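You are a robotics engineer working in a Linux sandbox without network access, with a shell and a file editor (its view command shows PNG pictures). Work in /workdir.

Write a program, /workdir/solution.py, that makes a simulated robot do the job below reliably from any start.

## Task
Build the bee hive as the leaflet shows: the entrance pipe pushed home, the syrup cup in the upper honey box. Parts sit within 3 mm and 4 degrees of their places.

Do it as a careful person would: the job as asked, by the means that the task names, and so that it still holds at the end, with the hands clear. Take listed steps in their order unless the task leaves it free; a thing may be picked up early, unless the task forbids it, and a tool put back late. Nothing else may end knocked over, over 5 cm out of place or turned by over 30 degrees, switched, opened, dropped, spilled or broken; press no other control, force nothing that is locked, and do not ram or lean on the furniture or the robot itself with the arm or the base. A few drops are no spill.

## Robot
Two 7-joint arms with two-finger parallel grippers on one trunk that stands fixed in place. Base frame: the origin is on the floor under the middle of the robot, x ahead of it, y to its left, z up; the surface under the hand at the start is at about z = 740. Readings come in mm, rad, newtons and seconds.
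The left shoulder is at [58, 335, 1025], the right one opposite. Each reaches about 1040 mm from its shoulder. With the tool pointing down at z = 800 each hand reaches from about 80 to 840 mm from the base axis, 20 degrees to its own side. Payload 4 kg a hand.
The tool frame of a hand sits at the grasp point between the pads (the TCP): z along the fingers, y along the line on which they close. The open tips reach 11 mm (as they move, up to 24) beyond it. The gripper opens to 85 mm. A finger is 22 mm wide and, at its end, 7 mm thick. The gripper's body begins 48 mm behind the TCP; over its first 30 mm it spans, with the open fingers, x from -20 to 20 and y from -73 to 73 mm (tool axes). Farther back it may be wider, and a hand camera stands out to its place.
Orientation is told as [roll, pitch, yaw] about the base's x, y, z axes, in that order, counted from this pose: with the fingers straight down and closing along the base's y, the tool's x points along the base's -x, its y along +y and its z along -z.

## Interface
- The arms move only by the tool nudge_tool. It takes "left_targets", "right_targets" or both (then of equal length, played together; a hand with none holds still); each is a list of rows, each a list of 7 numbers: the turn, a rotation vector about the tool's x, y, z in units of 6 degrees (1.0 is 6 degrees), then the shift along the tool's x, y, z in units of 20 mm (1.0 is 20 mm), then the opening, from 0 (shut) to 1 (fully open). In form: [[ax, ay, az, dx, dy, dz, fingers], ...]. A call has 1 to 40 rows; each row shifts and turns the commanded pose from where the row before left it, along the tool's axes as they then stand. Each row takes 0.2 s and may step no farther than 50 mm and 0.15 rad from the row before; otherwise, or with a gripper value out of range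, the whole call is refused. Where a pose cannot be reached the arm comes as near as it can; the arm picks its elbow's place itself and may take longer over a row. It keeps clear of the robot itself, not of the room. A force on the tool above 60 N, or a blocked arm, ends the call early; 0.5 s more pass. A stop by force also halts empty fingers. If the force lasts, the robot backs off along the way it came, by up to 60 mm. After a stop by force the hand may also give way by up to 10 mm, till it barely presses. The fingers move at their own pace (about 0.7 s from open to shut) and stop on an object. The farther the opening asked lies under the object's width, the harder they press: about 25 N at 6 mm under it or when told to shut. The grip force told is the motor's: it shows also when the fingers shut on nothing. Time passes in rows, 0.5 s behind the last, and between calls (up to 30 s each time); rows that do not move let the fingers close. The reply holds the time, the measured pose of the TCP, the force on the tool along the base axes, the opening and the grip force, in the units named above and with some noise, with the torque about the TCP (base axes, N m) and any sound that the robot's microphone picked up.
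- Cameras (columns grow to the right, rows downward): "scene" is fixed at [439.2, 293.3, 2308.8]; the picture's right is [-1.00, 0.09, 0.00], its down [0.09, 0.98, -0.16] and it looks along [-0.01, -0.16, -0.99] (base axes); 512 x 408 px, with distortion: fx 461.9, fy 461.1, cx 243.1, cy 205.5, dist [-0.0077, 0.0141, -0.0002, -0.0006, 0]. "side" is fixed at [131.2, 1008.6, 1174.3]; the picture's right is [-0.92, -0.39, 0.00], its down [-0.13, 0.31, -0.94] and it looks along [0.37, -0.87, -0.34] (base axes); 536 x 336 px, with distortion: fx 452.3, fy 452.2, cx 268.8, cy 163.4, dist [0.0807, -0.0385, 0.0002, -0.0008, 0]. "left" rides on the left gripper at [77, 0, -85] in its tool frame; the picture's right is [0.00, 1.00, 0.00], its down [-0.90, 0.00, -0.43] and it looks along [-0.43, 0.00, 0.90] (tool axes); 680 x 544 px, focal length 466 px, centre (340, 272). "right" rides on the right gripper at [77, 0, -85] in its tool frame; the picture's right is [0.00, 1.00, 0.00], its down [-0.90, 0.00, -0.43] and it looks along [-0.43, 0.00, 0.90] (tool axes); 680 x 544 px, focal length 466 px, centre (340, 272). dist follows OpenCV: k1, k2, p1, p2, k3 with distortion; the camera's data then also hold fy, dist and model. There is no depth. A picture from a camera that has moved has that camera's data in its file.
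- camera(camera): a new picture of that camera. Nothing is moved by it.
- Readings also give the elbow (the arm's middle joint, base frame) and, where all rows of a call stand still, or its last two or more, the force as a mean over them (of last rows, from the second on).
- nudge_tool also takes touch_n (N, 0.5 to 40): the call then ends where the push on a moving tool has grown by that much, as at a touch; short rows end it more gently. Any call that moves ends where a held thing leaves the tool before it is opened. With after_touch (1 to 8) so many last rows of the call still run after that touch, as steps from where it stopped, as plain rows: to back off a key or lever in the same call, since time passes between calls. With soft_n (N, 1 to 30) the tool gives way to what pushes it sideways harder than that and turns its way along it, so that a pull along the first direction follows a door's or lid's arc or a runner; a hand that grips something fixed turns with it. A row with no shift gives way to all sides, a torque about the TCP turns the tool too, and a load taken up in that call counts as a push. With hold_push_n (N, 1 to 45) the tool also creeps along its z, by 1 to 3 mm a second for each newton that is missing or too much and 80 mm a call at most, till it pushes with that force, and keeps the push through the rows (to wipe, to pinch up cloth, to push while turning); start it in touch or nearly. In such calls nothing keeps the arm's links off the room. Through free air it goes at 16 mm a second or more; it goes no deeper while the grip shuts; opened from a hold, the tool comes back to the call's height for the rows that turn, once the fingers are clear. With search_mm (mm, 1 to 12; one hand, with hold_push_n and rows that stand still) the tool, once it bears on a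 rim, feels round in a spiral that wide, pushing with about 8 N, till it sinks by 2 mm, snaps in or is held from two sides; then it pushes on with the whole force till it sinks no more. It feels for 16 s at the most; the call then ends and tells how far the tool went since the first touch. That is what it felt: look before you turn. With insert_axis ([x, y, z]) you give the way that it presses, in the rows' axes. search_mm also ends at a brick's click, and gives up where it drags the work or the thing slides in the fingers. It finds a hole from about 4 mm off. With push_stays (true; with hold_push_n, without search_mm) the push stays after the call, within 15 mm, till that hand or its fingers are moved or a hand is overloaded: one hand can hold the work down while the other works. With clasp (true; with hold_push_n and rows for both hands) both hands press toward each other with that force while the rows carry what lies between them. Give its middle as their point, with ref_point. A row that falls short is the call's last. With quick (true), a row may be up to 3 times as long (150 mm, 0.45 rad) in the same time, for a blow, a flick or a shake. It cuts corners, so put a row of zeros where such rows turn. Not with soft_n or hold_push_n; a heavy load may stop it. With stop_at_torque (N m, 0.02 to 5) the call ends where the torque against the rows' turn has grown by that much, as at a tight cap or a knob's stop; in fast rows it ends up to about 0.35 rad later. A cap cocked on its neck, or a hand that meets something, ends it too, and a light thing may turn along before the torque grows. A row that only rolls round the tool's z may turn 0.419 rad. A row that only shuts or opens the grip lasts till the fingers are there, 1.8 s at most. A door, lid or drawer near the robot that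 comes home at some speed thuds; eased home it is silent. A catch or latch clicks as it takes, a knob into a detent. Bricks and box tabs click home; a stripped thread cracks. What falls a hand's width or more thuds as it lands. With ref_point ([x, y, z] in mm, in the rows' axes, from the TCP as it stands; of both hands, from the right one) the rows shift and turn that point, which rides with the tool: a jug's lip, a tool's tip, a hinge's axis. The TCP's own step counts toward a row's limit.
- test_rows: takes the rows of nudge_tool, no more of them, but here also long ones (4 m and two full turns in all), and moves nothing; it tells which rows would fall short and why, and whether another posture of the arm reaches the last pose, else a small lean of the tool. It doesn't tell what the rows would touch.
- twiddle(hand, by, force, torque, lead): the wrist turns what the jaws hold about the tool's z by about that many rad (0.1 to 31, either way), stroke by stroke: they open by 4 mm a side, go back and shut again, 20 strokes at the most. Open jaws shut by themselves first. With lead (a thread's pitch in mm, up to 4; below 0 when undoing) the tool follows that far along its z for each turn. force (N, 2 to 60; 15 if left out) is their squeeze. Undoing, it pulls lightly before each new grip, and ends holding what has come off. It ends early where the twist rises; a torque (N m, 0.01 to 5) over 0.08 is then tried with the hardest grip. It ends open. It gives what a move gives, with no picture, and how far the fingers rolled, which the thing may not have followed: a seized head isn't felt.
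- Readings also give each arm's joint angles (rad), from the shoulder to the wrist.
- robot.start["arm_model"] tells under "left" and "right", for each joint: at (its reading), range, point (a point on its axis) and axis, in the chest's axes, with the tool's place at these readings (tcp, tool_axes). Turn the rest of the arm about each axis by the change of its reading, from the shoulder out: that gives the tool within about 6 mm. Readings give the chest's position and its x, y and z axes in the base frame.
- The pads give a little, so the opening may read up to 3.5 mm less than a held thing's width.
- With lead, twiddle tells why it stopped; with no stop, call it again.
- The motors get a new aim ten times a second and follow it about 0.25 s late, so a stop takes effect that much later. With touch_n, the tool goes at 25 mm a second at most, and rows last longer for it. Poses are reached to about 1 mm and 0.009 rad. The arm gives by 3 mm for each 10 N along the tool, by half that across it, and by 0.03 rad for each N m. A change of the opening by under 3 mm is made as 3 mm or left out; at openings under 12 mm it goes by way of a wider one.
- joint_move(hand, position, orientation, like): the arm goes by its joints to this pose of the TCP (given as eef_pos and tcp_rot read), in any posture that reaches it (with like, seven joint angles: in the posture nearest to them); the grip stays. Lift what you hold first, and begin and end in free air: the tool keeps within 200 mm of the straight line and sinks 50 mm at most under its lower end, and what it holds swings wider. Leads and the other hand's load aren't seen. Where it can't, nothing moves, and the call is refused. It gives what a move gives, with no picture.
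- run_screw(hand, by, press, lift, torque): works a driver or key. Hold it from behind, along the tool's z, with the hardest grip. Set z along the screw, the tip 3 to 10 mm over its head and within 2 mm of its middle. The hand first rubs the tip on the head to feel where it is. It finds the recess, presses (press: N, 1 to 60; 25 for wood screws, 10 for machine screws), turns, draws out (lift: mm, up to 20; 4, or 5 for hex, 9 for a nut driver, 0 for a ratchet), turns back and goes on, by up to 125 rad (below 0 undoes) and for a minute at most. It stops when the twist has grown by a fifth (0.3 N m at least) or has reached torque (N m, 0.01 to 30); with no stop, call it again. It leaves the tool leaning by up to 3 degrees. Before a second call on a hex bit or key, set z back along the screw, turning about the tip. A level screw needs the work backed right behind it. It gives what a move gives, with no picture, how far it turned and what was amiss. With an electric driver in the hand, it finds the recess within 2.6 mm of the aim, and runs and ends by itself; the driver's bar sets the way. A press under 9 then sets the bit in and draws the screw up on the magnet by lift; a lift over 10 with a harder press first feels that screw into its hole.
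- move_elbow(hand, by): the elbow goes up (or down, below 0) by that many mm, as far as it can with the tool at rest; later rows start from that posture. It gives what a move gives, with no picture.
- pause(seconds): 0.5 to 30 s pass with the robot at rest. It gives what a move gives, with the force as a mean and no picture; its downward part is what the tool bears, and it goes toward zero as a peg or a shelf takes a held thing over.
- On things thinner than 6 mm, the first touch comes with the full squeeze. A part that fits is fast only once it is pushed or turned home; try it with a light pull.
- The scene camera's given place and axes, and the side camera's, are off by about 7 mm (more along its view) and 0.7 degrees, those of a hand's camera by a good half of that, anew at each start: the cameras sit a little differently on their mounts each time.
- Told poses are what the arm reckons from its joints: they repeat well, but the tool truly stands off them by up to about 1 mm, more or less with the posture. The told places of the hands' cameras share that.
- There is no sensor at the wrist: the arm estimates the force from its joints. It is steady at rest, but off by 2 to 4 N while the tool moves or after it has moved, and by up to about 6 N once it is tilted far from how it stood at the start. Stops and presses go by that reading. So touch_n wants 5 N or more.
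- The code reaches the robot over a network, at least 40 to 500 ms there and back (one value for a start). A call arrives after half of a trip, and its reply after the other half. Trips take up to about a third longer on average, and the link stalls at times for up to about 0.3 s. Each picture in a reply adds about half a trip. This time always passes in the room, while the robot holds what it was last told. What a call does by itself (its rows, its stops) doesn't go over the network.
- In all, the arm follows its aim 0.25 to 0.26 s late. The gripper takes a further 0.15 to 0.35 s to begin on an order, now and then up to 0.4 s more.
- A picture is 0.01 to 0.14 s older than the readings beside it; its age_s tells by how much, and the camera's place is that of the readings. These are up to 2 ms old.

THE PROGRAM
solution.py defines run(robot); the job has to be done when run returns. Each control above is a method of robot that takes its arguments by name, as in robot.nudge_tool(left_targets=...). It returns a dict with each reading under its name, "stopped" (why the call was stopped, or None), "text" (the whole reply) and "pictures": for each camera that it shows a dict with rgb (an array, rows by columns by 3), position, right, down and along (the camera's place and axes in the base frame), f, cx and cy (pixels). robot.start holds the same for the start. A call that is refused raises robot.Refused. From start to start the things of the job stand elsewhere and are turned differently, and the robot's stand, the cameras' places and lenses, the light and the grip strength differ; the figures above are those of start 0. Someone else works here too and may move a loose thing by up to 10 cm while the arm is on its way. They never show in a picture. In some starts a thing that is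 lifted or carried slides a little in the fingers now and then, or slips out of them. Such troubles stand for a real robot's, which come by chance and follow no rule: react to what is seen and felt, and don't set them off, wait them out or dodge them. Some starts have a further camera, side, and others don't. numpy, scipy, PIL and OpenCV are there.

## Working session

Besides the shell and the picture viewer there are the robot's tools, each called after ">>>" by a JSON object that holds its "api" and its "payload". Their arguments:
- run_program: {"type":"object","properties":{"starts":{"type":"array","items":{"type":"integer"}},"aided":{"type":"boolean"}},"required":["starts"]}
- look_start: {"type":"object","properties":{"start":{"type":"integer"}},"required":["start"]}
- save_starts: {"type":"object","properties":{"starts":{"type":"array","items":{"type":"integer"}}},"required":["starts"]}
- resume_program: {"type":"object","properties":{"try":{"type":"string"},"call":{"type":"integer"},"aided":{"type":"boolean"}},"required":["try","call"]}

Start 0 reads:
t: 0.0
left_eef_pos: [414.7, 197.9, 1081.9]
left_tcp_rot: [-0.002, 0.0, -0.002]
left_force: [0.0, 0.0, 0.0]
left_moment: [0.0, 0.0, 0.0]
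left_finger_gap: 85.0
left_grasp_force: 0.1
left_joint angles: [-0.457, 0.323, -1.101, 1.541, 0.286, 1.456, 2.487]
left_elbow: [171.1, 394.0, 1425.8]
right_eef_pos: [433.5, -153.2, 1061.9]
right_tcp_rot: [0.0, 0.0, -0.001]
right_force: [0.0, 0.0, 0.0]
right_moment: [0.0, 0.0, 0.0]
right_finger_gap: 85.0
right_grasp_force: 0.0
right_joint angles: [-0.054, 0.323, -0.686, 1.496, 0.206, 1.395, 2.499]
right_elbow: [189.1, -344.0, 1425.0]
chest position: [-0.0, -0.2, 1024.8]
chest axes: [[1.0, -0.0004, 0.0], [0.0004, 1.0, 0.0], [0.0, 0.0, 1.0]]
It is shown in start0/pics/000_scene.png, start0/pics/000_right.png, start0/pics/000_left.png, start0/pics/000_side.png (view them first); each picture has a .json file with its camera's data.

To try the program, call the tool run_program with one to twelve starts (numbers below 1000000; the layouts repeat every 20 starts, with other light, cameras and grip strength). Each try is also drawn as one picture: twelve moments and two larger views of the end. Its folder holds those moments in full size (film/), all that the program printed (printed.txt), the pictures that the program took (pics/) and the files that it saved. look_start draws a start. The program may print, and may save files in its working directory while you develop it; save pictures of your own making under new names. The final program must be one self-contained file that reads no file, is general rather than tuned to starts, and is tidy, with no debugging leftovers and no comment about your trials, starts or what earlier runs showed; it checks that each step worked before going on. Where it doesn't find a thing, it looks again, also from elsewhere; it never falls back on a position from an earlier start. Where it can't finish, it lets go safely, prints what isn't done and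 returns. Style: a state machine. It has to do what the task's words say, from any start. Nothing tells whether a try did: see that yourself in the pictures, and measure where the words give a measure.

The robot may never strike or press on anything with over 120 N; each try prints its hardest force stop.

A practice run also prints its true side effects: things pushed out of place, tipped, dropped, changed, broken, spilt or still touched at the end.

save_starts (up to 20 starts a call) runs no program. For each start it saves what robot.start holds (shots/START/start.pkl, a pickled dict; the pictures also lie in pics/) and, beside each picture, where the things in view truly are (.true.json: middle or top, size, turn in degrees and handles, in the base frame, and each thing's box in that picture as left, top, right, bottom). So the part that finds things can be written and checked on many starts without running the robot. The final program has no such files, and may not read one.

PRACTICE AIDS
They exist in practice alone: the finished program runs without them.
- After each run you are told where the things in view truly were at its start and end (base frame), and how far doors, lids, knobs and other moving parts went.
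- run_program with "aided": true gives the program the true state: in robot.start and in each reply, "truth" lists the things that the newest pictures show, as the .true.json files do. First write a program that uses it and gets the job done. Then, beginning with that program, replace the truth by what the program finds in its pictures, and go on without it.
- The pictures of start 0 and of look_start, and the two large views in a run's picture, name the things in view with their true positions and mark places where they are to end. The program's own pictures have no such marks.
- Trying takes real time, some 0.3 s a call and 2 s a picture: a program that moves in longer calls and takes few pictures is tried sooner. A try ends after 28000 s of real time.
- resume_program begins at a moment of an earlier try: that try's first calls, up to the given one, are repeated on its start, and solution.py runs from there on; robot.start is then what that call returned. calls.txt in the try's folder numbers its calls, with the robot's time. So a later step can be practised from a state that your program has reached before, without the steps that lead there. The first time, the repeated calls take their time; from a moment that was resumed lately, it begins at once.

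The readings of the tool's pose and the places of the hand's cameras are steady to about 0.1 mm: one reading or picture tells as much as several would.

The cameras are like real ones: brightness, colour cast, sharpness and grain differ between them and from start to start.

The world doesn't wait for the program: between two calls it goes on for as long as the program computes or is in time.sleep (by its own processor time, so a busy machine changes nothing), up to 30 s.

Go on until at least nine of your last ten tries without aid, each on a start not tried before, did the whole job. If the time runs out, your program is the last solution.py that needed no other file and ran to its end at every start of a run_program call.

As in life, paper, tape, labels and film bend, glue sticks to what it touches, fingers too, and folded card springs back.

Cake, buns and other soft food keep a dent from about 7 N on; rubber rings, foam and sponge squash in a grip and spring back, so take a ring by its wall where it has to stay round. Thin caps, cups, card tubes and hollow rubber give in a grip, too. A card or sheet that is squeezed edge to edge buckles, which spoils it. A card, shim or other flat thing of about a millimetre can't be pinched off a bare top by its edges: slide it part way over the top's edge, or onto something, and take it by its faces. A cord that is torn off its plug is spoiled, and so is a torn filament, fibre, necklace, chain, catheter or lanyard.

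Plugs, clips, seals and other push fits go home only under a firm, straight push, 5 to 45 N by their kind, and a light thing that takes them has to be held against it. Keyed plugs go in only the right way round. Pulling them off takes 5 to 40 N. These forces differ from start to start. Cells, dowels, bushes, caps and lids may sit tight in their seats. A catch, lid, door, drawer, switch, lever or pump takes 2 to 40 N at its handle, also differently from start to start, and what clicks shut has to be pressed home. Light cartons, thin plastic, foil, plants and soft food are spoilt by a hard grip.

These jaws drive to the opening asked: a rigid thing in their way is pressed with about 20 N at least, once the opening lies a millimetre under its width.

```bash
cd /workdir; ls -laR . | head -50; cat start0/pics/*.json
```

```text
.:
total 16
drwxr-xr-x  4 agent agent 4096 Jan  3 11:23 .
drwxr-xr-x 22 root  root  4096 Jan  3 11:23 ..
drwxr-xr-x  2 agent agent 4096 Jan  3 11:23 pics
drwxr-xr-x  3 agent agent 4096 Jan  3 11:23 start0

./pics:
total 8
drwxr-xr-x 2 agent agent 4096 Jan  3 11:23 .
drwxr-xr-x 4 agent agent 4096 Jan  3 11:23 ..

./start0:
total 12
drwxr-xr-x 3 agent agent 4096 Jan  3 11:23 .
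drwxr-xr-x 4 agent agent 4096 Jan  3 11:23 ..
drwxr-xr-x 2 agent agent 4096 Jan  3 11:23 pics

./start0/pics:
total 1436
drwxr-xr-x 2 agent agent   4096 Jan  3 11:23 .
drwxr-xr-x 3 agent agent   4096 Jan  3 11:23 ..
-rw-r--r-- 1 agent agent    195 Jan  1  1970 000_left.json
-rw-r--r-- 1 agent agent 456130 Jan  1  1970 000_left.png
-rw-r--r-- 1 agent agent    191 Jan  1  1970 000_right.json
-rw-r--r-- 1 agent agent 452530 Jan  1  1970 000_right.png
-rw-r--r-- 1 agent agent    275 Jan  1  1970 000_scene.json
-rw-r--r-- 1 agent agent 261645 Jan  1  1970 000_scene.png
-rw-r--r-- 1 agent agent    275 Jan  1  1970 000_side.json
-rw-r--r-- 1 agent agent 269809 Jan  1  1970 000_side.png
{"position": [338.4, 198.5, 1167.0], "right": [0.0021, 1.0, -0.0026], "down": [0.9022, -0.0008, 0.4312], "along": [0.4312, -0.0032, -0.9022], "f": 466.5, "cx": 340.0, "cy": 272.0, "age_s": 0.016}{"position": [356.3, -153.4, 1146.7], "right": [0.0019, 1.0, -0.0], "down": [0.902, -0.0017, 0.4317], "along": [0.4317, -0.0008, -0.902], "f": 466.5, "cx": 340.0, "cy": 272.0, "age_s": 0.031}{"position": [439.2, 293.3, 2308.8], "right": [-0.996, 0.0892, 0.0], "down": [0.0881, 0.9832, -0.1597], "along": [-0.0142, -0.1591, -0.9872], "f": 461.9, "cx": 243.1, "cy": 205.5, "fy": 461.1, "dist": [-0.0077, 0.0141, -0.0002, -0.0006, 0], "model": "radial", "age_s": 0.064}{"position": [131.2, 1008.6, 1174.3], "right": [-0.9203, -0.3913, 0.0], "down": [-0.1318, 0.31, -0.9416], "along": [0.3684, -0.8665, -0.3369], "f": 452.3, "cx": 268.8, "cy": 163.4, "fy": 452.2, "dist": [0.0807, -0.0385, 0.0002, -0.0008, 0], "model": "radial", "age_s": 0.041}
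```

View /workdir/start0/pics/000_scene.png

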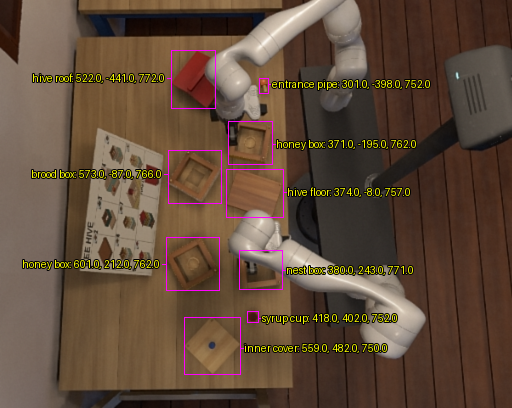

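View /workdir/start0/pics/000_right.png

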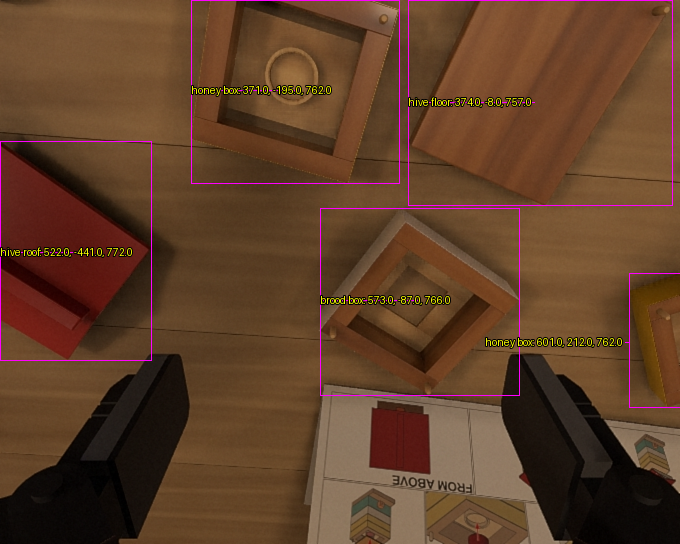

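View /workdir/start0/pics/000_left.png

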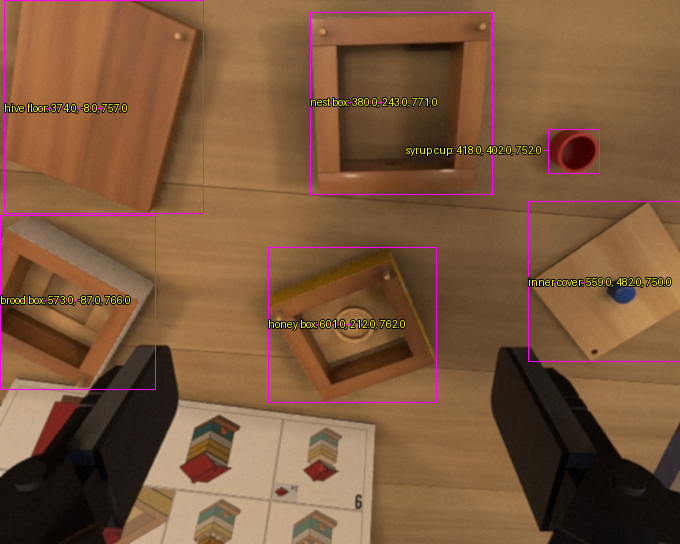

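View /workdir/start0/pics/000_side.png

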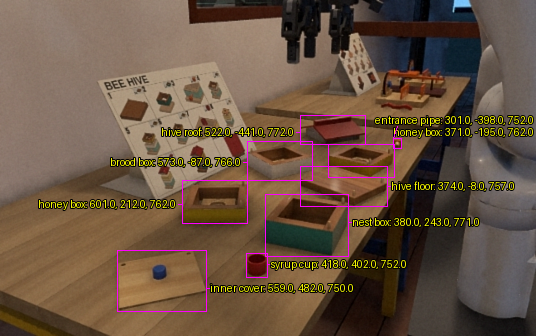

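>>> {"api": "save_starts", "payload": {"starts": [0,1,2,3,4,5,6,7,8,9,10,11,12,13,14,15,16,17,18,19]}}

```text
shots/0: start.pkl, pics/000_scene.true.json, pics/000_right.true.json, pics/000_left.true.json, pics/000_side.true.json
shots/1: start.pkl, pics/000_scene.true.json, pics/000_right.true.json, pics/000_left.true.json, pics/000_side.true.json
shots/2: start.pkl, pics/000_scene.true.json, pics/000_right.true.json, pics/000_left.true.json, pics/000_side.true.json
shots/3: start.pkl, pics/000_scene.true.json, pics/000_right.true.json, pics/000_left.true.json, pics/000_side.true.json
shots/4: start.pkl, pics/000_scene.true.json, pics/000_right.true.json, pics/000_left.true.json, pics/000_side.true.json
shots/5: start.pkl, pics/000_scene.true.json, pics/000_right.true.json, pics/000_left.true.json, pics/000_side.true.json
shots/6: start.pkl, pics/000_scene.true.json, pics/000_right.true.json, pics/000_left.true.json, pics/000_side.true.json
shots/7: start.pkl, pics/000_scene.true.json, pics/000_right.true.json, pics/000_left.true.json, pics/000_side.true.json
shots/8: start.pkl, pics/000_scene.true.json, pics/000_right.true.json, pics/000_left.true.json, pics/000_side.true.json
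shots/9: start.pkl, pics/000_scene.true.json, pics/000_right.true.json, pics/000_left.true.json, pics/000_side.true.json
shots/10: start.pkl, pics/000_scene.true.json, pics/000_right.true.json, pics/000_left.true.json, pics/000_side.true.json
shots/11: start.pkl, pics/000_scene.true.json, pics/000_right.true.json, pics/000_left.true.json, pics/000_side.true.json
shots/12: start.pkl, pics/000_scene.true.json, pics/000_right.true.json, pics/000_left.true.json, pics/000_side.true.json
shots/13: start.pkl, pics/000_scene.true.json, pics/000_right.true.json, pics/000_left.true.json, pics/000_side.true.json
shots/14: start.pkl, pics/000_scene.true.json, pics/000_right.true.json, pics/000_left.true.json, pics/000_side.true.json
shots/15: start.pkl, pics/000_scene.true.json, pics/000_right.true.json, pics/000_left.true.json, pics/000_side.true.json
shots/16: start.pkl, pics/000_scene.true.json, pics/000_right.true.json, pics/000_left.true.json, pics/000_side.true.json
shots/17: start.pkl, pics/000_scene.true.json, pics/000_right.true.json, pics/000_left.true.json, pics/000_side.true.json
shots/18: start.pkl, pics/000_scene.true.json, pics/000_right.true.json, pics/000_left.true.json, pics/000_side.true.json
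shots/19: start.pkl, pics/000_scene.true.json, pics/000_right.true.json, pics/000_left.true.json, pics/000_side.true.json
```

```bash
cd /workdir; ls -R shots | head -40; nproc; free -g; python3 -c "import cv2,scipy,numpy,sys;print(cv2.__version__,scipy.__version__,numpy.__version__,sys.version)"; pip list 2>/dev/null
```

```text
shots:
0
1
10
11
12
13
14
15
16
17
18
19
2
3
4
5
6
7
8
9

shots/0:
pics
start.pkl

shots/0/pics:
000_left.json
000_left.png
000_left.true.json
000_right.json
000_right.png
000_right.true.json
000_scene.json
000_scene.png
000_scene.true.json
000_side.json
000_side.png
000_side.true.json

2
               total        used        free      shared  buff/cache   available
Mem:               3           0           3           0           0           3
Swap:              0           0           0
4.12.0 1.16.1 2.3.5 3.13.15 (main, Aug  5 2026, 12:25:43) [GCC 15.3.0]
```

```bash
cd /workdir; cat shots/0/pics/000_scene.true.json; echo; python3 -c "
import pickle
d=pickle.load(open('shots/0/start.pkl','rb'))
for k,v in d.items():
    if k=='pictures':
        for c,p in v.items(): print(c,{a:(b if a!='rgb' else b.shape) for a,b in p.items()})
    else: print(k,v)
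"
```

```text
{"time_s": 0.0, "things": [{"name": "hive floor", "centre": [374.0, -8.0, 757.0], "size": [130.0, 165.0, 35.0], "yaw": 67.0, "tilt": 0, "foot_top_z": [740.0, 775.0], "box": [226, 169, 283, 217]}, {"name": "nest box", "centre": [380.0, 243.0, 771.0], "size": [130.0, 130.0, 63.0], "yaw": 92.0, "tilt": 0, "foot_top_z": [740.0, 803.0], "box": [239, 250, 282, 289]}, {"name": "brood box", "centre": [573.0, -87.0, 766.0], "size": [130.0, 130.0, 53.0], "yaw": -125.0, "tilt": 0, "foot_top_z": [740.0, 793.0], "box": [168, 150, 221, 203]}, {"name": "honey box", "centre": [371.0, -195.0, 762.0], "size": [130.0, 130.0, 45.0], "yaw": 74.0, "tilt": 0, "foot_top_z": [740.0, 785.0], "box": [228, 121, 272, 164]}, {"name": "honey box", "centre": [601.0, 212.0, 762.0], "size": [130.0, 130.0, 45.0], "yaw": 114.0, "tilt": 0, "foot_top_z": [740.0, 785.0], "box": [166, 237, 219, 290]}, {"name": "syrup cup", "centre": [418.0, 402.0, 752.0], "size": [34.0, 34.0, 24.0], "yaw": -5.0, "tilt": 0, "foot_top_z": [740.0, 764.0], "box": [247, 311, 258, 322]}, {"name": "inner cover", "centre": [559.0, 482.0, 750.0], "size": [130.0, 130.0, 20.0], "yaw": -139.0, "tilt": 0, "foot_top_z": [740.0, 760.0], "box": [184, 317, 240, 374]}, {"name": "hive roof", "centre": [522.0, -441.0, 772.0], "size": [160.0, 156.0, 64.0], "yaw": 139.0, "tilt": 0, "foot_top_z": [740.0, 804.0], "box": [171, 50, 215, 108]}, {"name": "entrance pipe", "centre": [301.0, -398.0, 752.0], "size": [24.0, 47.0, 24.0], "yaw": 7.0, "tilt": 0, "foot_top_z": [740.0, 764.0], "box": [259, 78, 268, 93]}]}
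stopped None
text t: 0.0
left_eef_pos: [414.7, 197.9, 1081.9]
left_tcp_rot: [-0.002, 0.0, -0.002]
left_force: [0.0, 0.0, 0.0]
left_moment: [0.0, 0.0, 0.0]
left_finger_gap: 85.0
left_grasp_force: 0.1
left_joint angles: [-0.457, 0.323, -1.101, 1.541, 0.286, 1.456, 2.487]
left_elbow: [171.1, 394.0, 1425.8]
right_eef_pos: [433.5, -153.2, 1061.9]
right_tcp_rot: [0.0, 0.0, -0.001]
right_force: [0.0, 0.0, 0.0]
right_moment: [0.0, 0.0, 0.0]
right_finger_gap: 85.0
right_grasp_force: 0.0
right_joint angles: [-0.054, 0.323, -0.686, 1.496, 0.206, 1.395, 2.499]
right_elbow: [189.1, -344.0, 1425.0]
chest position: [-0.0, -0.2, 1024.8]
chest axes: [[1.0, -0.0004, 0.0], [0.0004, 1.0, 0.0], [0.0, 0.0, 1.0]]
t 0.0
left_eef_pos [414.7, 197.9, 1081.9]
left_tcp_rot [-0.002, 0.0, -0.002]
left_force [0.0, 0.0, 0.0]
left_moment [0.0, 0.0, 0.0]
left_finger_gap 85.0
left_grasp_force 0.1
left_joint angles [-0.457, 0.323, -1.101, 1.541, 0.286, 1.456, 2.487]
left_elbow [171.1, 394.0, 1425.8]
right_eef_pos [433.5, -153.2, 1061.9]
right_tcp_rot [0.0, 0.0, -0.001]
right_force [0.0, 0.0, 0.0]
right_moment [0.0, 0.0, 0.0]
right_finger_gap 85.0
right_grasp_force 0.0
right_joint angles [-0.054, 0.323, -0.686, 1.496, 0.206, 1.395, 2.499]
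right_elbow [189.1, -344.0, 1425.0]
chest position [-0.0, -0.2, 1024.8]
chest axes [[1.0, -0.0004, 0.0], [0.0004, 1.0, 0.0], [0.0, 0.0, 1.0]]
scene {'position': array([ 439.2,  293.3, 2308.8]), 'right': array([-0.996 ,  0.0892,  0.    ]), 'down': array([ 0.0881,  0.9832, -0.1597]), 'along': array([-0.0142, -0.1591, -0.9872]), 'f': 461.9, 'cx': 243.1, 'cy': 205.5, 'fy': 461.1, 'dist': array([-0.0077,  0.0141, -0.0002, -0.0006,  0.    ]), 'model': 'radial', 'age_s': 0.064, 'rgb': (408, 512, 3)}
right {'position': array([ 356.3, -153.4, 1146.7]), 'right': array([ 0.0019,  1.    , -0.    ]), 'down': array([ 0.902 , -0.0017,  0.4317]), 'along': array([ 4.317e-01, -8.000e-04, -9.020e-01]), 'f': 466.5, 'cx': 340.0, 'cy': 272.0, 'age_s': 0.031, 'rgb': (544, 680, 3)}
left {'position': array([ 338.4,  198.5, 1167. ]), 'right': array([ 0.0021,  1.    , -0.0026]), 'down': array([ 9.022e-01, -8.000e-04,  4.312e-01]), 'along': array([ 0.4312, -0.0032, -0.9022]), 'f': 466.5, 'cx': 340.0, 'cy': 272.0, 'age_s': 0.016, 'rgb': (544, 680, 3)}
side {'position': array([ 131.2, 1008.6, 1174.3]), 'right': array([-0.9203, -0.3913,  0.    ]), 'down': array([-0.1318,  0.31  , -0.9416]), 'along': array([ 0.3684, -0.8665, -0.3369]), 'f': 452.3, 'cx': 268.8, 'cy': 163.4, 'fy': 452.2, 'dist': array([ 0.0807, -0.0385,  0.0002, -0.0008,  0.    ]), 'model': 'radial', 'age_s': 0.041, 'rgb': (336, 536, 3)}
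arm_model {'left': {'at': [-0.45728, 0.32271, -1.1013, 1.54043, 0.28676, 1.45491, 2.4864], 'range': [[-3.05433, 3.05433], [-2.19911, 2.19911], [-3.05433, 3.05433], [0.03491, 2.53073], [-3.05433, 3.05433], [-2.04204, 2.04204], [-3.05433, 3.05433]], 'point': [[60.0, 330.0, -128.4], [57.6, 334.8, 0.0], [114.7, 370.0, 199.5], [171.0, 394.5, 400.8], [331.5, 263.2, 378.8], [414.7, 198.8, 366.6], [414.6, 198.3, 199.2]], 'axis': [[0.0, 0.0, -1.0], [-0.4416, 0.8972, 0.0], [0.2846, 0.14, 0.9484], [0.559, 0.7794, -0.2828], [0.7871, -0.6061, -0.1146], [0.61, 0.7924, -0.0019], [-0.0003, -0.0022, -1.0]], 'slides': [False, False, False, False, False, False, False], 'tcp': [414.5, 198.0, 57.1], 'tool_axes': [[-1.0, 0.0009, 0.0003], [0.0009, 1.0, -0.0022], [-0.0003, -0.0022, -1.0]]}, 'right': {'at': [-0.05445, 0.32323, -0.68557, 1.4961, 0.20543, 1.39469, 2.49914], 'range': [[-3.05433, 3.05433], [-2.19911, 2.19911], [-3.05433, 3.05433], [0.03491, 2.53073], [-3.05433, 3.05433], [-2.04204, 2.04204], [-3.05433, 3.05433]], 'point': [[60.0, -330.0, -128.4], [59.7, -335.4, 0.0], [126.1, -345.4, 199.5], [189.2, -343.9, 400.3], [350.1, -215.9, 365.2], [433.6, -153.4, 346.7], [433.5, -153.1, 179.3]], 'axis': [[0.0, 0.0, 1.0], [0.0545, 0.9985, 0.0], [-0.3171, 0.0173, -0.9482], [-0.5573, 0.8056, 0.2011], [-0.7889, -0.5893, 0.1744], [-0.5984, 0.8012, 0.0002], [-0.0005, -0.0006, 1.0]], 'slides': [False, False, False, False, False, False, False], 'tcp': [433.6, -153.0, 37.2], 'tool_axes': [[-1.0, 0.0008, -0.0005], [0.0008, 1.0, 0.0006], [0.0005, 0.0006, -1.0]]}}
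```

```bash
cd /workdir; python3 -c "
import cv2,numpy as np,os
for g in range(2):
    ims=[]
    for i in range(g*10,g*10+10):
        im=cv2.imread(f'shots/{i}/pics/000_scene.png'); print(i,im.shape, os.listdir(f'shots/{i}/pics').__len__())
        im=cv2.resize(im,(512,408)); cv2.putText(im,str(i),(5,25),0,1,(0,255,0),2); ims.append(im)
    ims+= [ims[0]*0]*2
    cv2.imwrite(f'/tmp/m{g}.png',np.vstack([np.hstack(ims[r*4:r*4+4]) for r in range(3)]))
"
```

```text
0 (408, 512, 3) 12
1 (408, 512, 3) 12
2 (408, 512, 3) 12
3 (408, 512, 3) 12
4 (408, 512, 3) 12
5 (408, 512, 3) 12
6 (408, 512, 3) 12
7 (408, 512, 3) 12
8 (408, 512, 3) 12
9 (408, 512, 3) 12
10 (408, 512, 3) 12
11 (408, 512, 3) 12
12 (408, 512, 3) 12
13 (408, 512, 3) 12
14 (408, 512, 3) 12
15 (408, 512, 3) 12
16 (408, 512, 3) 12
17 (408, 512, 3) 12
18 (408, 512, 3) 12
19 (408, 512, 3) 12
```

View /tmp/m0.png

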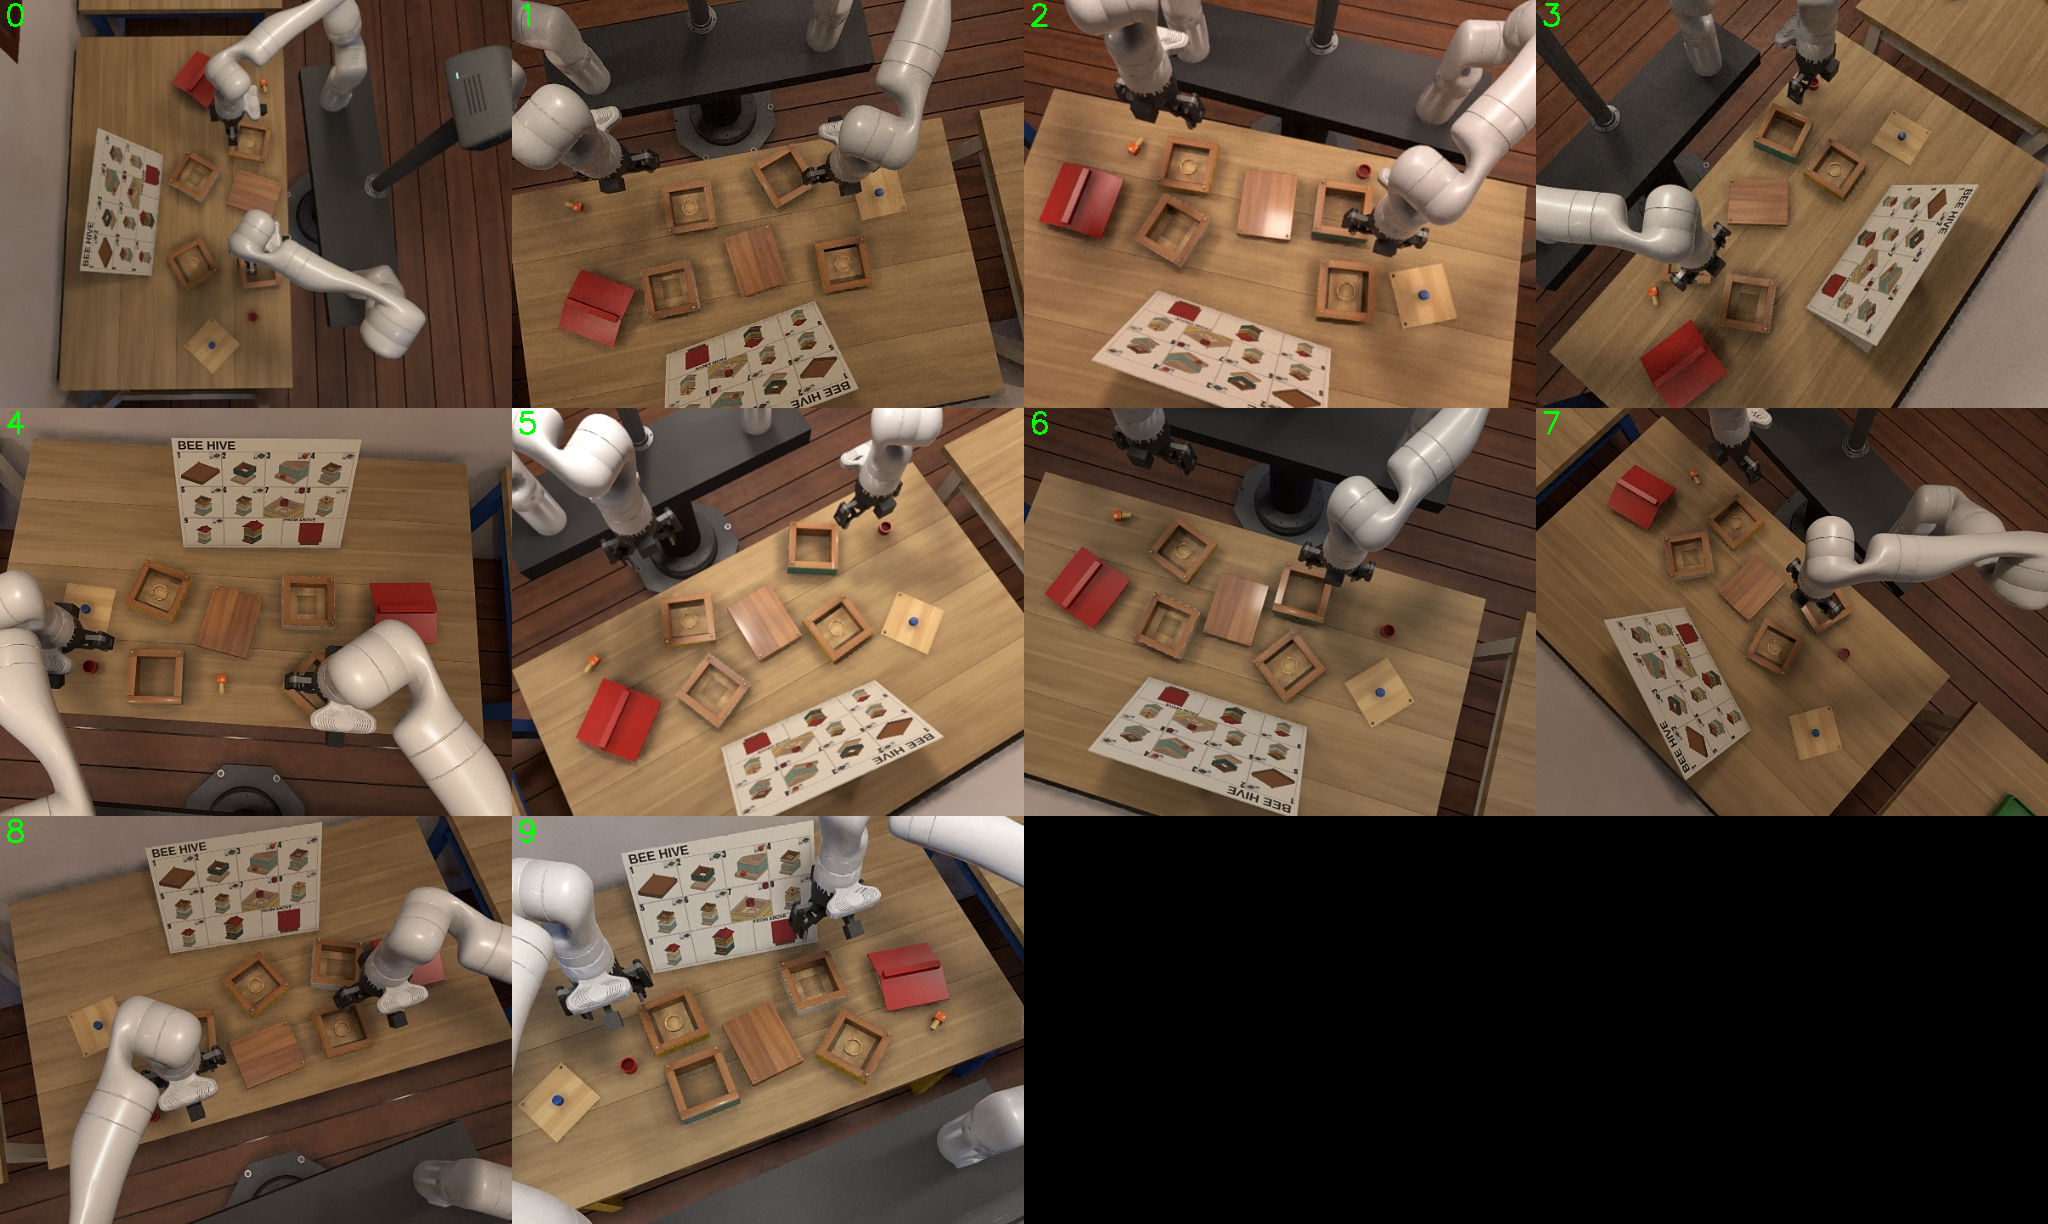

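View /tmp/m1.png

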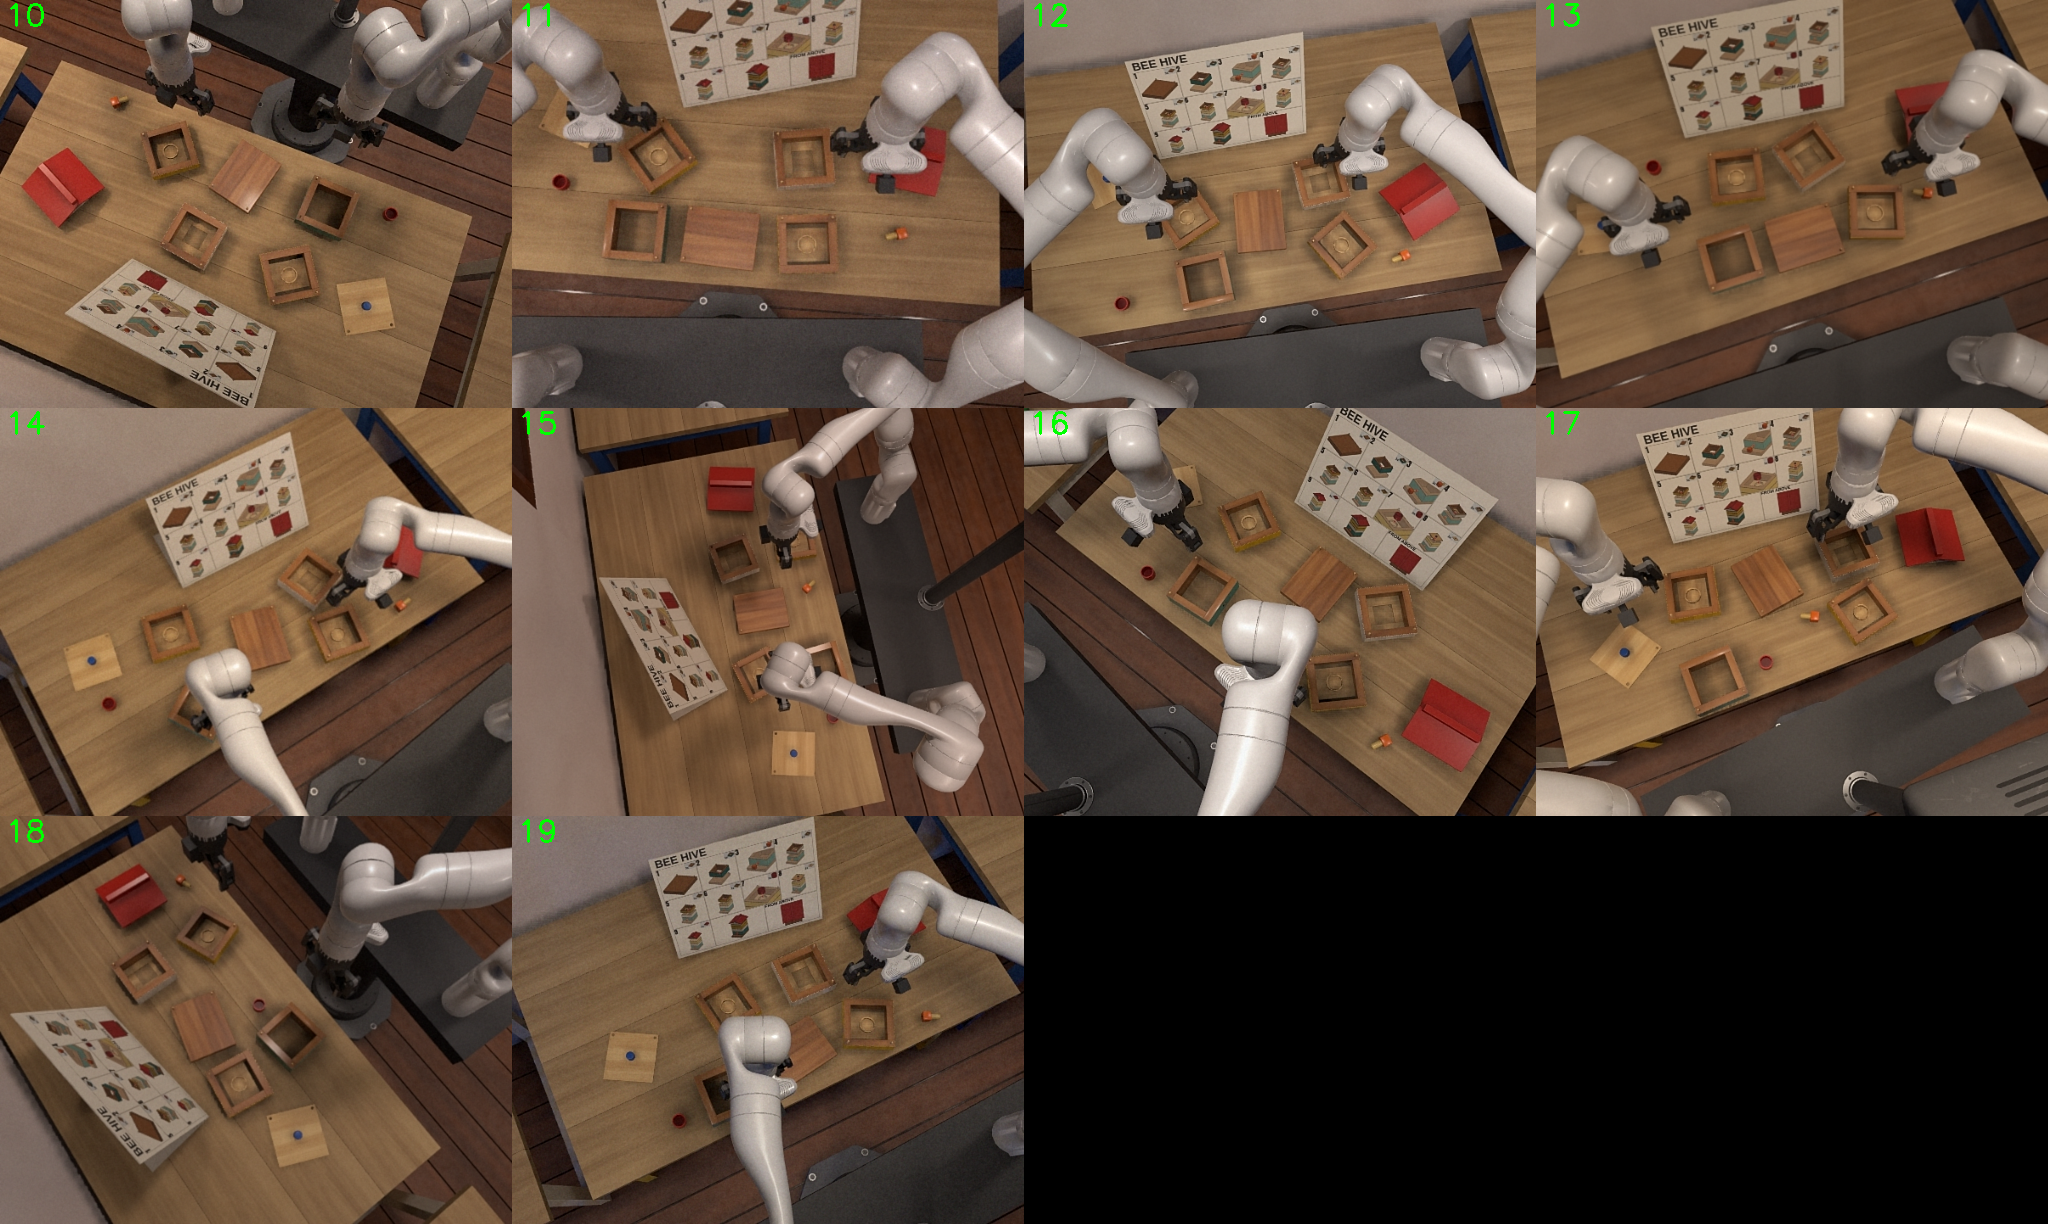

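```bash
cd /workdir; python3 -c "
import json,pickle,numpy as np,collections
D=collections.defaultdict(list)
for i in range(20):
    t=json.load(open(f'shots/{i}/pics/000_scene.true.json'))
    for th in t['things']:
        D[th['name']].append((i,th['centre'],th['size'],th['yaw'],th['tilt'],th['foot_top_z'],[k for k in th if k not in ('name','centre','size','yaw','tilt','foot_top_z','box')]))
for k,v in D.items():
    print(k)
    for r in v: print('  ',r[0],[int(x) for x in r[1]],[int(x) for x in r[2]],r[3],r[4],[int(x) for x in r[5]],*r[6])
for i in range(20):
    d=pickle.load(open(f'shots/{i}/start.pkl','rb'))
    print(i,d['left_eef_pos'],d['right_eef_pos'],d['chest position'],d['left']['f'],d['right']['f'],d['left']['rgb'].shape, d['scene']['position'])
"
```

```text
hive floor
   0 [374, -8, 757] [130, 165, 35] 67.0 0 [740, 775]
   1 [647, 23, 757] [130, 165, 35] 97.0 0 [740, 775]
   2 [431, -11, 757] [130, 165, 35] -81.0 0 [740, 775]
   3 [467, 70, 757] [130, 165, 35] 126.0 0 [740, 775]
   4 [627, 91, 757] [130, 165, 35] -101.0 0 [740, 775]
   5 [611, 47, 757] [130, 165, 35] -88.0 0 [740, 775]
   6 [608, 8, 757] [130, 165, 35] -89.0 0 [740, 775]
   7 [508, 141, 757] [130, 165, 35] -85.0 0 [740, 775]
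   8 [484, -64, 757] [130, 165, 35] -178.0 0 [740, 775]
   9 [432, -25, 757] [130, 165, 35] 94.0 0 [740, 775]
   10 [525, -37, 757] [130, 165, 35] -97.0 0 [740, 775]
   11 [341, -13, 757] [130, 165, 35] -7.0 0 [740, 775]
   12 [462, 82, 757] [130, 165, 35] -92.0 0 [740, 775]
   13 [433, -52, 757] [130, 165, 35] -179.0 0 [740, 775]
   14 [622, 40, 757] [130, 165, 35] -111.0 0 [740, 775]
   15 [501, -52, 757] [130, 165, 35] -91.0 0 [740, 775]
   16 [726, -53, 757] [130, 165, 35] -85.0 0 [740, 775]
   17 [511, -35, 757] [130, 165, 35] 94.0 0 [740, 775]
   18 [688, -15, 757] [130, 165, 35] 168.0 0 [740, 775]
   19 [493, 45, 757] [130, 165, 35] 6.0 0 [740, 775]
nest box
   0 [380, 243, 771] [130, 130, 63] 92.0 0 [740, 803]
   1 [441, 140, 771] [130, 130, 63] 20.0 0 [740, 803]
   2 [401, 165, 771] [130, 130, 63] -173.0 0 [740, 803]
   3 [399, 275, 771] [130, 130, 63] -168.0 0 [740, 803]
   4 [472, 257, 771] [130, 130, 63] -86.0 0 [740, 803]
   5 [500, 260, 771] [130, 130, 63] 148.0 0 [740, 803]
   6 [520, 161, 771] [130, 130, 63] 92.0 0 [740, 803]
   7 [384, 323, 771] [130, 130, 63] 171.0 0 [740, 803]
   8 [588, 109, 771] [130, 130, 63] -104.0 0 [740, 803]
   9 [388, 138, 771] [130, 130, 63] -91.0 0 [740, 803]
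   10 [509, 197, 771] [130, 130, 63] -177.0 0 [740, 803]
   11 [352, 174, 771] [130, 130, 63] 176.0 0 [740, 803]
   12 [319, 241, 771] [130, 130, 63] -84.0 0 [740, 803]
   13 [431, 129, 771] [130, 130, 63] 91.0 0 [740, 803]
   14 [559, 278, 771] [130, 130, 63] 116.0 0 [740, 803]
   15 [349, 161, 771] [130, 130, 63] -84.0 0 [740, 803]
   16 [500, 145, 771] [130, 130, 63] 11.0 0 [740, 803]
   17 [327, 198, 771] [130, 130, 63] 87.0 0 [740, 803]
   18 [513, 147, 771] [130, 130, 63] -81.0 0 [740, 803]
   19 [480, 255, 771] [130, 130, 63] 176.0 0 [740, 803]
brood box
   0 [573, -87, 766] [130, 130, 53] -125.0 0 [740, 793]
   1 [679, -214, 766] [130, 130, 53] -89.0 0 [740, 793]
   2 [556, -206, 766] [130, 130, 53] -14.0 0 [740, 793]
   3 [616, -162, 766] [130, 130, 53] -61.0 0 [740, 793]
   4 [690, -103, 766] [130, 130, 53] -177.0 0 [740, 793]
   5 [704, -149, 766] [130, 130, 53] 24.0 0 [740, 793]
   6 [702, -146, 766] [130, 130, 53] 173.0 0 [740, 793]
   7 [589, -59, 766] [130, 130, 53] -121.0 0 [740, 793]
   8 [650, -327, 766] [130, 130, 53] -117.0 0 [740, 793]
   9 [526, -197, 766] [130, 130, 53] -94.0 0 [740, 793]
   10 [734, -81, 766] [130, 130, 53] -92.0 0 [740, 793]
   11 [525, -200, 766] [130, 130, 53] 5.0 0 [740, 793]
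   12 [550, -97, 766] [130, 130, 53] -84.0 0 [740, 793]
   13 [626, -124, 766] [130, 130, 53] -72.0 0 [740, 793]
   14 [675, -181, 766] [130, 130, 53] 104.0 0 [740, 793]
   15 [558, -241, 766] [130, 130, 53] -169.0 0 [740, 793]
   16 [782, -228, 766] [130, 130, 53] 141.0 0 [740, 793]
   17 [488, -262, 766] [130, 130, 53] -96.0 0 [740, 793]
   18 [737, -240, 766] [130, 130, 53] -177.0 0 [740, 793]
   19 [672, -72, 766] [130, 130, 53] 177.0 0 [740, 793]
honey box
   0 [371, -195, 762] [130, 130, 45] 74.0 0 [740, 785]
   0 [601, 212, 762] [130, 130, 45] 114.0 0 [740, 785]
   1 [473, -126, 762] [130, 130, 45] -92.0 0 [740, 785]
   1 [701, 252, 762] [130, 130, 45] 89.0 0 [740, 785]
   2 [389, -228, 762] [130, 130, 45] -84.0 0 [740, 785]
   2 [579, 221, 762] [130, 130, 45] -170.0 0 [740, 785]
   3 [417, -165, 762] [130, 130, 45] 35.0 0 [740, 785]
   3 [579, 280, 762] [130, 130, 45] 92.0 0 [740, 785]
   4 [480, -137, 762] [130, 130, 45] -129.0 0 [740, 785]
   4 [692, 280, 762] [130, 130, 45] -107.0 0 [740, 785]
   5 [510, -121, 762] [130, 130, 45] -112.0 0 [740, 785]
   5 [717, 206, 762] [130, 130, 45] 96.0 0 [740, 785]
   6 [500, -174, 762] [130, 130, 45] -109.0 0 [740, 785]
   6 [705, 180, 762] [130, 130, 45] 145.0 0 [740, 785]
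   7 [411, -52, 762] [130, 130, 45] -178.0 0 [740, 785]
   7 [575, 324, 762] [130, 130, 45] -69.0 0 [740, 785]
   8 [482, -273, 762] [130, 130, 45] -94.0 0 [740, 785]
   8 [673, -102, 762] [130, 130, 45] 108.0 0 [740, 785]
   9 [343, -217, 762] [130, 130, 45] 126.0 0 [740, 785]
   9 [559, 147, 762] [130, 130, 45] 2.0 0 [740, 785]
   10 [553, -254, 762] [130, 130, 45] -136.0 0 [740, 785]
   10 [711, 185, 762] [130, 130, 45] -52.0 0 [740, 785]
   11 [329, -208, 762] [130, 130, 45] -88.0 0 [740, 785]
   11 [531, 136, 762] [130, 130, 45] -143.0 0 [740, 785]
   12 [370, -128, 762] [130, 130, 45] 33.0 0 [740, 785]
   12 [496, 276, 762] [130, 130, 45] -62.0 0 [740, 785]
   13 [442, -238, 762] [130, 130, 45] -107.0 0 [740, 785]
   13 [627, 63, 762] [130, 130, 45] -99.0 0 [740, 785]
   14 [503, -142, 762] [130, 130, 45] -17.0 0 [740, 785]
   14 [780, 227, 762] [130, 130, 45] -109.0 0 [740, 785]
   15 [351, -270, 762] [130, 130, 45] 179.0 0 [740, 785]
   15 [542, 149, 762] [130, 130, 45] -73.0 0 [740, 785]
   16 [563, -254, 762] [130, 130, 45] -40.0 0 [740, 785]
   16 [724, 204, 762] [130, 130, 45] 67.0 0 [740, 785]
   17 [323, -217, 762] [130, 130, 45] -84.0 0 [740, 785]
   17 [562, 158, 762] [130, 130, 45] -16.0 0 [740, 785]
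   18 [524, -239, 762] [130, 130, 45] 23.0 0 [740, 785]
   18 [696, 170, 762] [130, 130, 45] -96.0 0 [740, 785]
   19 [473, -157, 762] [130, 130, 45] 61.0 0 [740, 785]
   19 [691, 148, 762] [130, 130, 45] 6.0 0 [740, 785]
syrup cup
   0 [418, 402, 752] [34, 34, 24] -5.0 0 [740, 764]
   1 [411, 288, 752] [34, 34, 24] -40.0 0 [740, 764]
   2 [283, 194, 752] [34, 34, 24] 29.0 0 [740, 764]
   3 [367, 466, 752] [34, 34, 24] -90.0 0 [740, 764]
   4 [485, 428, 752] [34, 34, 24] 59.0 0 [740, 764]
   5 [542, 469, 752] [34, 34, 24] -154.0 0 [740, 764]
   6 [546, 397, 752] [34, 34, 24] -108.0 0 [740, 764]
   7 [432, 475, 752] [34, 34, 24] -115.0 0 [740, 764]
   8 [436, 261, 752] [34, 34, 24] 140.0 0 [740, 764]
   9 [496, 275, 752] [34, 34, 24] 85.0 0 [740, 764]
   10 [444, 356, 752] [34, 34, 24] -111.0 0 [740, 764]
   11 [466, 357, 752] [34, 34, 24] 108.0 0 [740, 764]
   12 [288, 460, 752] [34, 34, 24] 7.0 0 [740, 764]
   13 [711, 255, 752] [34, 34, 24] 105.0 0 [740, 764]
   14 [717, 466, 752] [34, 34, 24] 93.0 0 [740, 764]
   15 [343, 318, 752] [34, 34, 24] -44.0 0 [740, 764]
   16 [434, 289, 752] [34, 34, 24] -24.0 0 [740, 764]
   17 [313, 65, 752] [34, 34, 24] -27.0 0 [740, 764]
   18 [528, 24, 752] [34, 34, 24] 132.0 0 [740, 764]
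   19 [471, 394, 752] [34, 34, 24] 144.0 0 [740, 764]
inner cover
   0 [559, 482, 750] [130, 130, 20] -139.0 0 [740, 760]
   1 [531, 390, 750] [130, 130, 20] 2.0 0 [740, 760]
   2 [539, 396, 750] [130, 130, 20] -153.0 0 [740, 760]
   3 [674, 484, 750] [130, 130, 20] 3.0 0 [740, 760]
   4 [632, 465, 750] [130, 130, 20] 87.0 0 [740, 760]
   5 [800, 388, 750] [130, 130, 20] 126.0 0 [740, 760]
   6 [702, 420, 750] [130, 130, 20] -42.0 0 [740, 760]
   7 [650, 591, 750] [130, 130, 20] 63.0 0 [740, 760]
   8 [709, 329, 750] [130, 130, 20] 6.0 0 [740, 760]
   9 [480, 444, 750] [130, 130, 20] -62.0 0 [740, 760]
   10 [693, 396, 750] [130, 130, 20] -55.0 0 [740, 760]
   11 [636, 340, 750] [130, 130, 20] -22.0 0 [740, 760]
   12 [632, 484, 750] [130, 130, 20] -161.0 0 [740, 760]
   13 [603, 409, 750] [130, 130, 20] 81.0 0 [740, 760]
   14 [845, 439, 750] [130, 130, 20] -107.0 0 [740, 760]
   15 [482, 402, 750] [130, 130, 20] -102.0 0 [740, 760]
   16 [658, 427, 750] [130, 130, 20] -123.0 0 [740, 760]
   17 [496, 372, 750] [130, 130, 20] 118.0 0 [740, 760]
   18 [648, 361, 750] [130, 130, 20] 159.0 0 [740, 760]
   19 [684, 436, 750] [130, 130, 20] -121.0 0 [740, 760]
hive roof
   0 [522, -441, 772] [160, 156, 64] 139.0 0 [740, 804]
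   1 [692, -413, 772] [160, 156, 64] 149.0 0 [740, 804]
   2 [547, -446, 772] [160, 156, 64] 90.0 0 [740, 804]
   3 [584, -378, 772] [160, 156, 64] 165.0 0 [740, 804]
   4 [684, -346, 772] [160, 156, 64] -175.0 0 [740, 804]
   5 [653, -385, 772] [160, 156, 64] 40.0 0 [740, 804]
   6 [669, -377, 772] [160, 156, 64] -108.0 0 [740, 804]
   7 [581, -305, 772] [160, 156, 64] -162.0 0 [740, 804]
   8 [598, -514, 772] [160, 156, 64] 175.0 0 [740, 804]
   9 [454, -418, 772] [160, 156, 64] -10.0 0 [740, 804]
   10 [775, -459, 772] [160, 156, 64] 161.0 0 [740, 804]
   11 [534, -441, 772] [160, 156, 64] -12.0 0 [740, 804]
   12 [462, -354, 772] [160, 156, 64] 26.0 0 [740, 804]
   13 [646, -461, 772] [160, 156, 64] 173.0 0 [740, 804]
   14 [601, -441, 772] [160, 156, 64] -142.0 0 [740, 804]
   15 [525, -489, 772] [160, 156, 64] -102.0 0 [740, 804]
   16 [671, -510, 772] [160, 156, 64] -168.0 0 [740, 804]
   17 [422, -487, 772] [160, 156, 64] -110.0 0 [740, 804]
   18 [641, -476, 772] [160, 156, 64] 91.0 0 [740, 804]
   19 [707, -354, 772] [160, 156, 64] 96.0 0 [740, 804]
entrance pipe
   0 [301, -398, 752] [24, 47, 24] 7.0 0 [740, 764]
   1 [408, -436, 752] [24, 47, 24] 154.0 0 [740, 764]
   2 [373, -372, 752] [24, 47, 24] 72.0 0 [740, 764]
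   3 [410, -297, 752] [24, 47, 24] -126.0 0 [740, 764]
   4 [468, 99, 752] [24, 47, 24] 98.0 0 [740, 764]
   5 [493, -392, 752] [24, 47, 24] -154.0 0 [740, 764]
   6 [456, -360, 752] [24, 47, 24] 24.0 0 [740, 764]
   7 [410, -250, 752] [24, 47, 24] -13.0 0 [740, 764]
   8 [468, -435, 752] [24, 47, 24] -133.0 0 [740, 764]
   9 [324, -427, 752] [24, 47, 24] 31.0 0 [740, 764]
   10 [488, -453, 752] [24, 47, 24] 49.0 0 [740, 764]
   11 [351, -409, 752] [24, 47, 24] 15.0 0 [740, 764]
   12 [319, -277, 752] [24, 47, 24] 17.0 0 [740, 764]
   13 [457, -366, 752] [24, 47, 24] -25.0 0 [740, 764]
   14 [460, -345, 752] [24, 47, 24] 179.0 0 [740, 764]
   15 [330, -107, 752] [24, 47, 24] 125.0 0 [740, 764]
   16 [532, -428, 752] [24, 47, 24] 70.0 0 [740, 764]
   17 [372, -90, 752] [24, 47, 24] -32.0 0 [740, 764]
   18 [486, -429, 752] [24, 47, 24] 19.0 0 [740, 764]
   19 [414, -317, 752] [24, 47, 24] 153.0 0 [740, 764]
hive leaflet
   2 [804, 7, 873] [420, 193, 265] -92.0 0 [740, 1005]
   9 [764, -73, 873] [420, 193, 265] -100.0 0 [740, 1005]
   11 [789, -105, 873] [420, 193, 265] -79.0 0 [740, 1005]
   12 [781, 136, 873] [420, 193, 265] -86.0 0 [740, 1005]
   15 [810, 12, 873] [420, 193, 265] -70.0 0 [740, 1005]
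   17 [779, -80, 873] [420, 193, 265] -102.0 0 [740, 1005]Traceback (most recent call last):
  File "<string>", line 13, in <module>
    print(i,d['left_eef_pos'],d['right_eef_pos'],d['chest position'],d['left']['f'],d['right']['f'],d['left']['rgb'].shape, d['scene']['position'])
                                                                     ~^^^^^^^^
KeyError: 'left'
```

>>> {"api": "look_start", "payload": {"start": 4}}

```text
t: 0.0
left_eef_pos: [505.4, 370.7, 987.0]
left_tcp_rot: [-0.002, 0.0, -0.002]
left_force: [0.0, 0.0, 0.0]
left_moment: [0.0, 0.0, 0.0]
left_finger_gap: 85.3
left_grasp_force: 0.2
left_joint angles: [0.546, 0.503, 0.988, 1.602, -0.435, 1.276, -2.625]
left_elbow: [241.1, 229.1, 1391.1]
right_eef_pos: [449.7, -97.4, 1078.0]
right_tcp_rot: [0.0, 0.0, 0.0]
right_force: [0.0, 0.0, 0.0]
right_moment: [0.0, 0.0, 0.0]
right_finger_gap: 85.3
right_grasp_force: 0.0
right_joint angles: [0.265, 0.375, -0.412, 1.323, 0.147, 1.473, 2.477]
right_elbow: [208.1, -296.1, 1416.8]
chest position: [-0.0, -0.0, 1024.7]
chest axes: [[1.0, -0.0003, 0.0], [0.0003, 1.0, 0.0], [0.0, 0.0, 1.0]]
pictures: runs/002_start4/pics/000_scene.png, runs/002_start4/pics/000_right.png, runs/002_start4/pics/000_left.png, runs/002_start4/pics/000_side.png
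```

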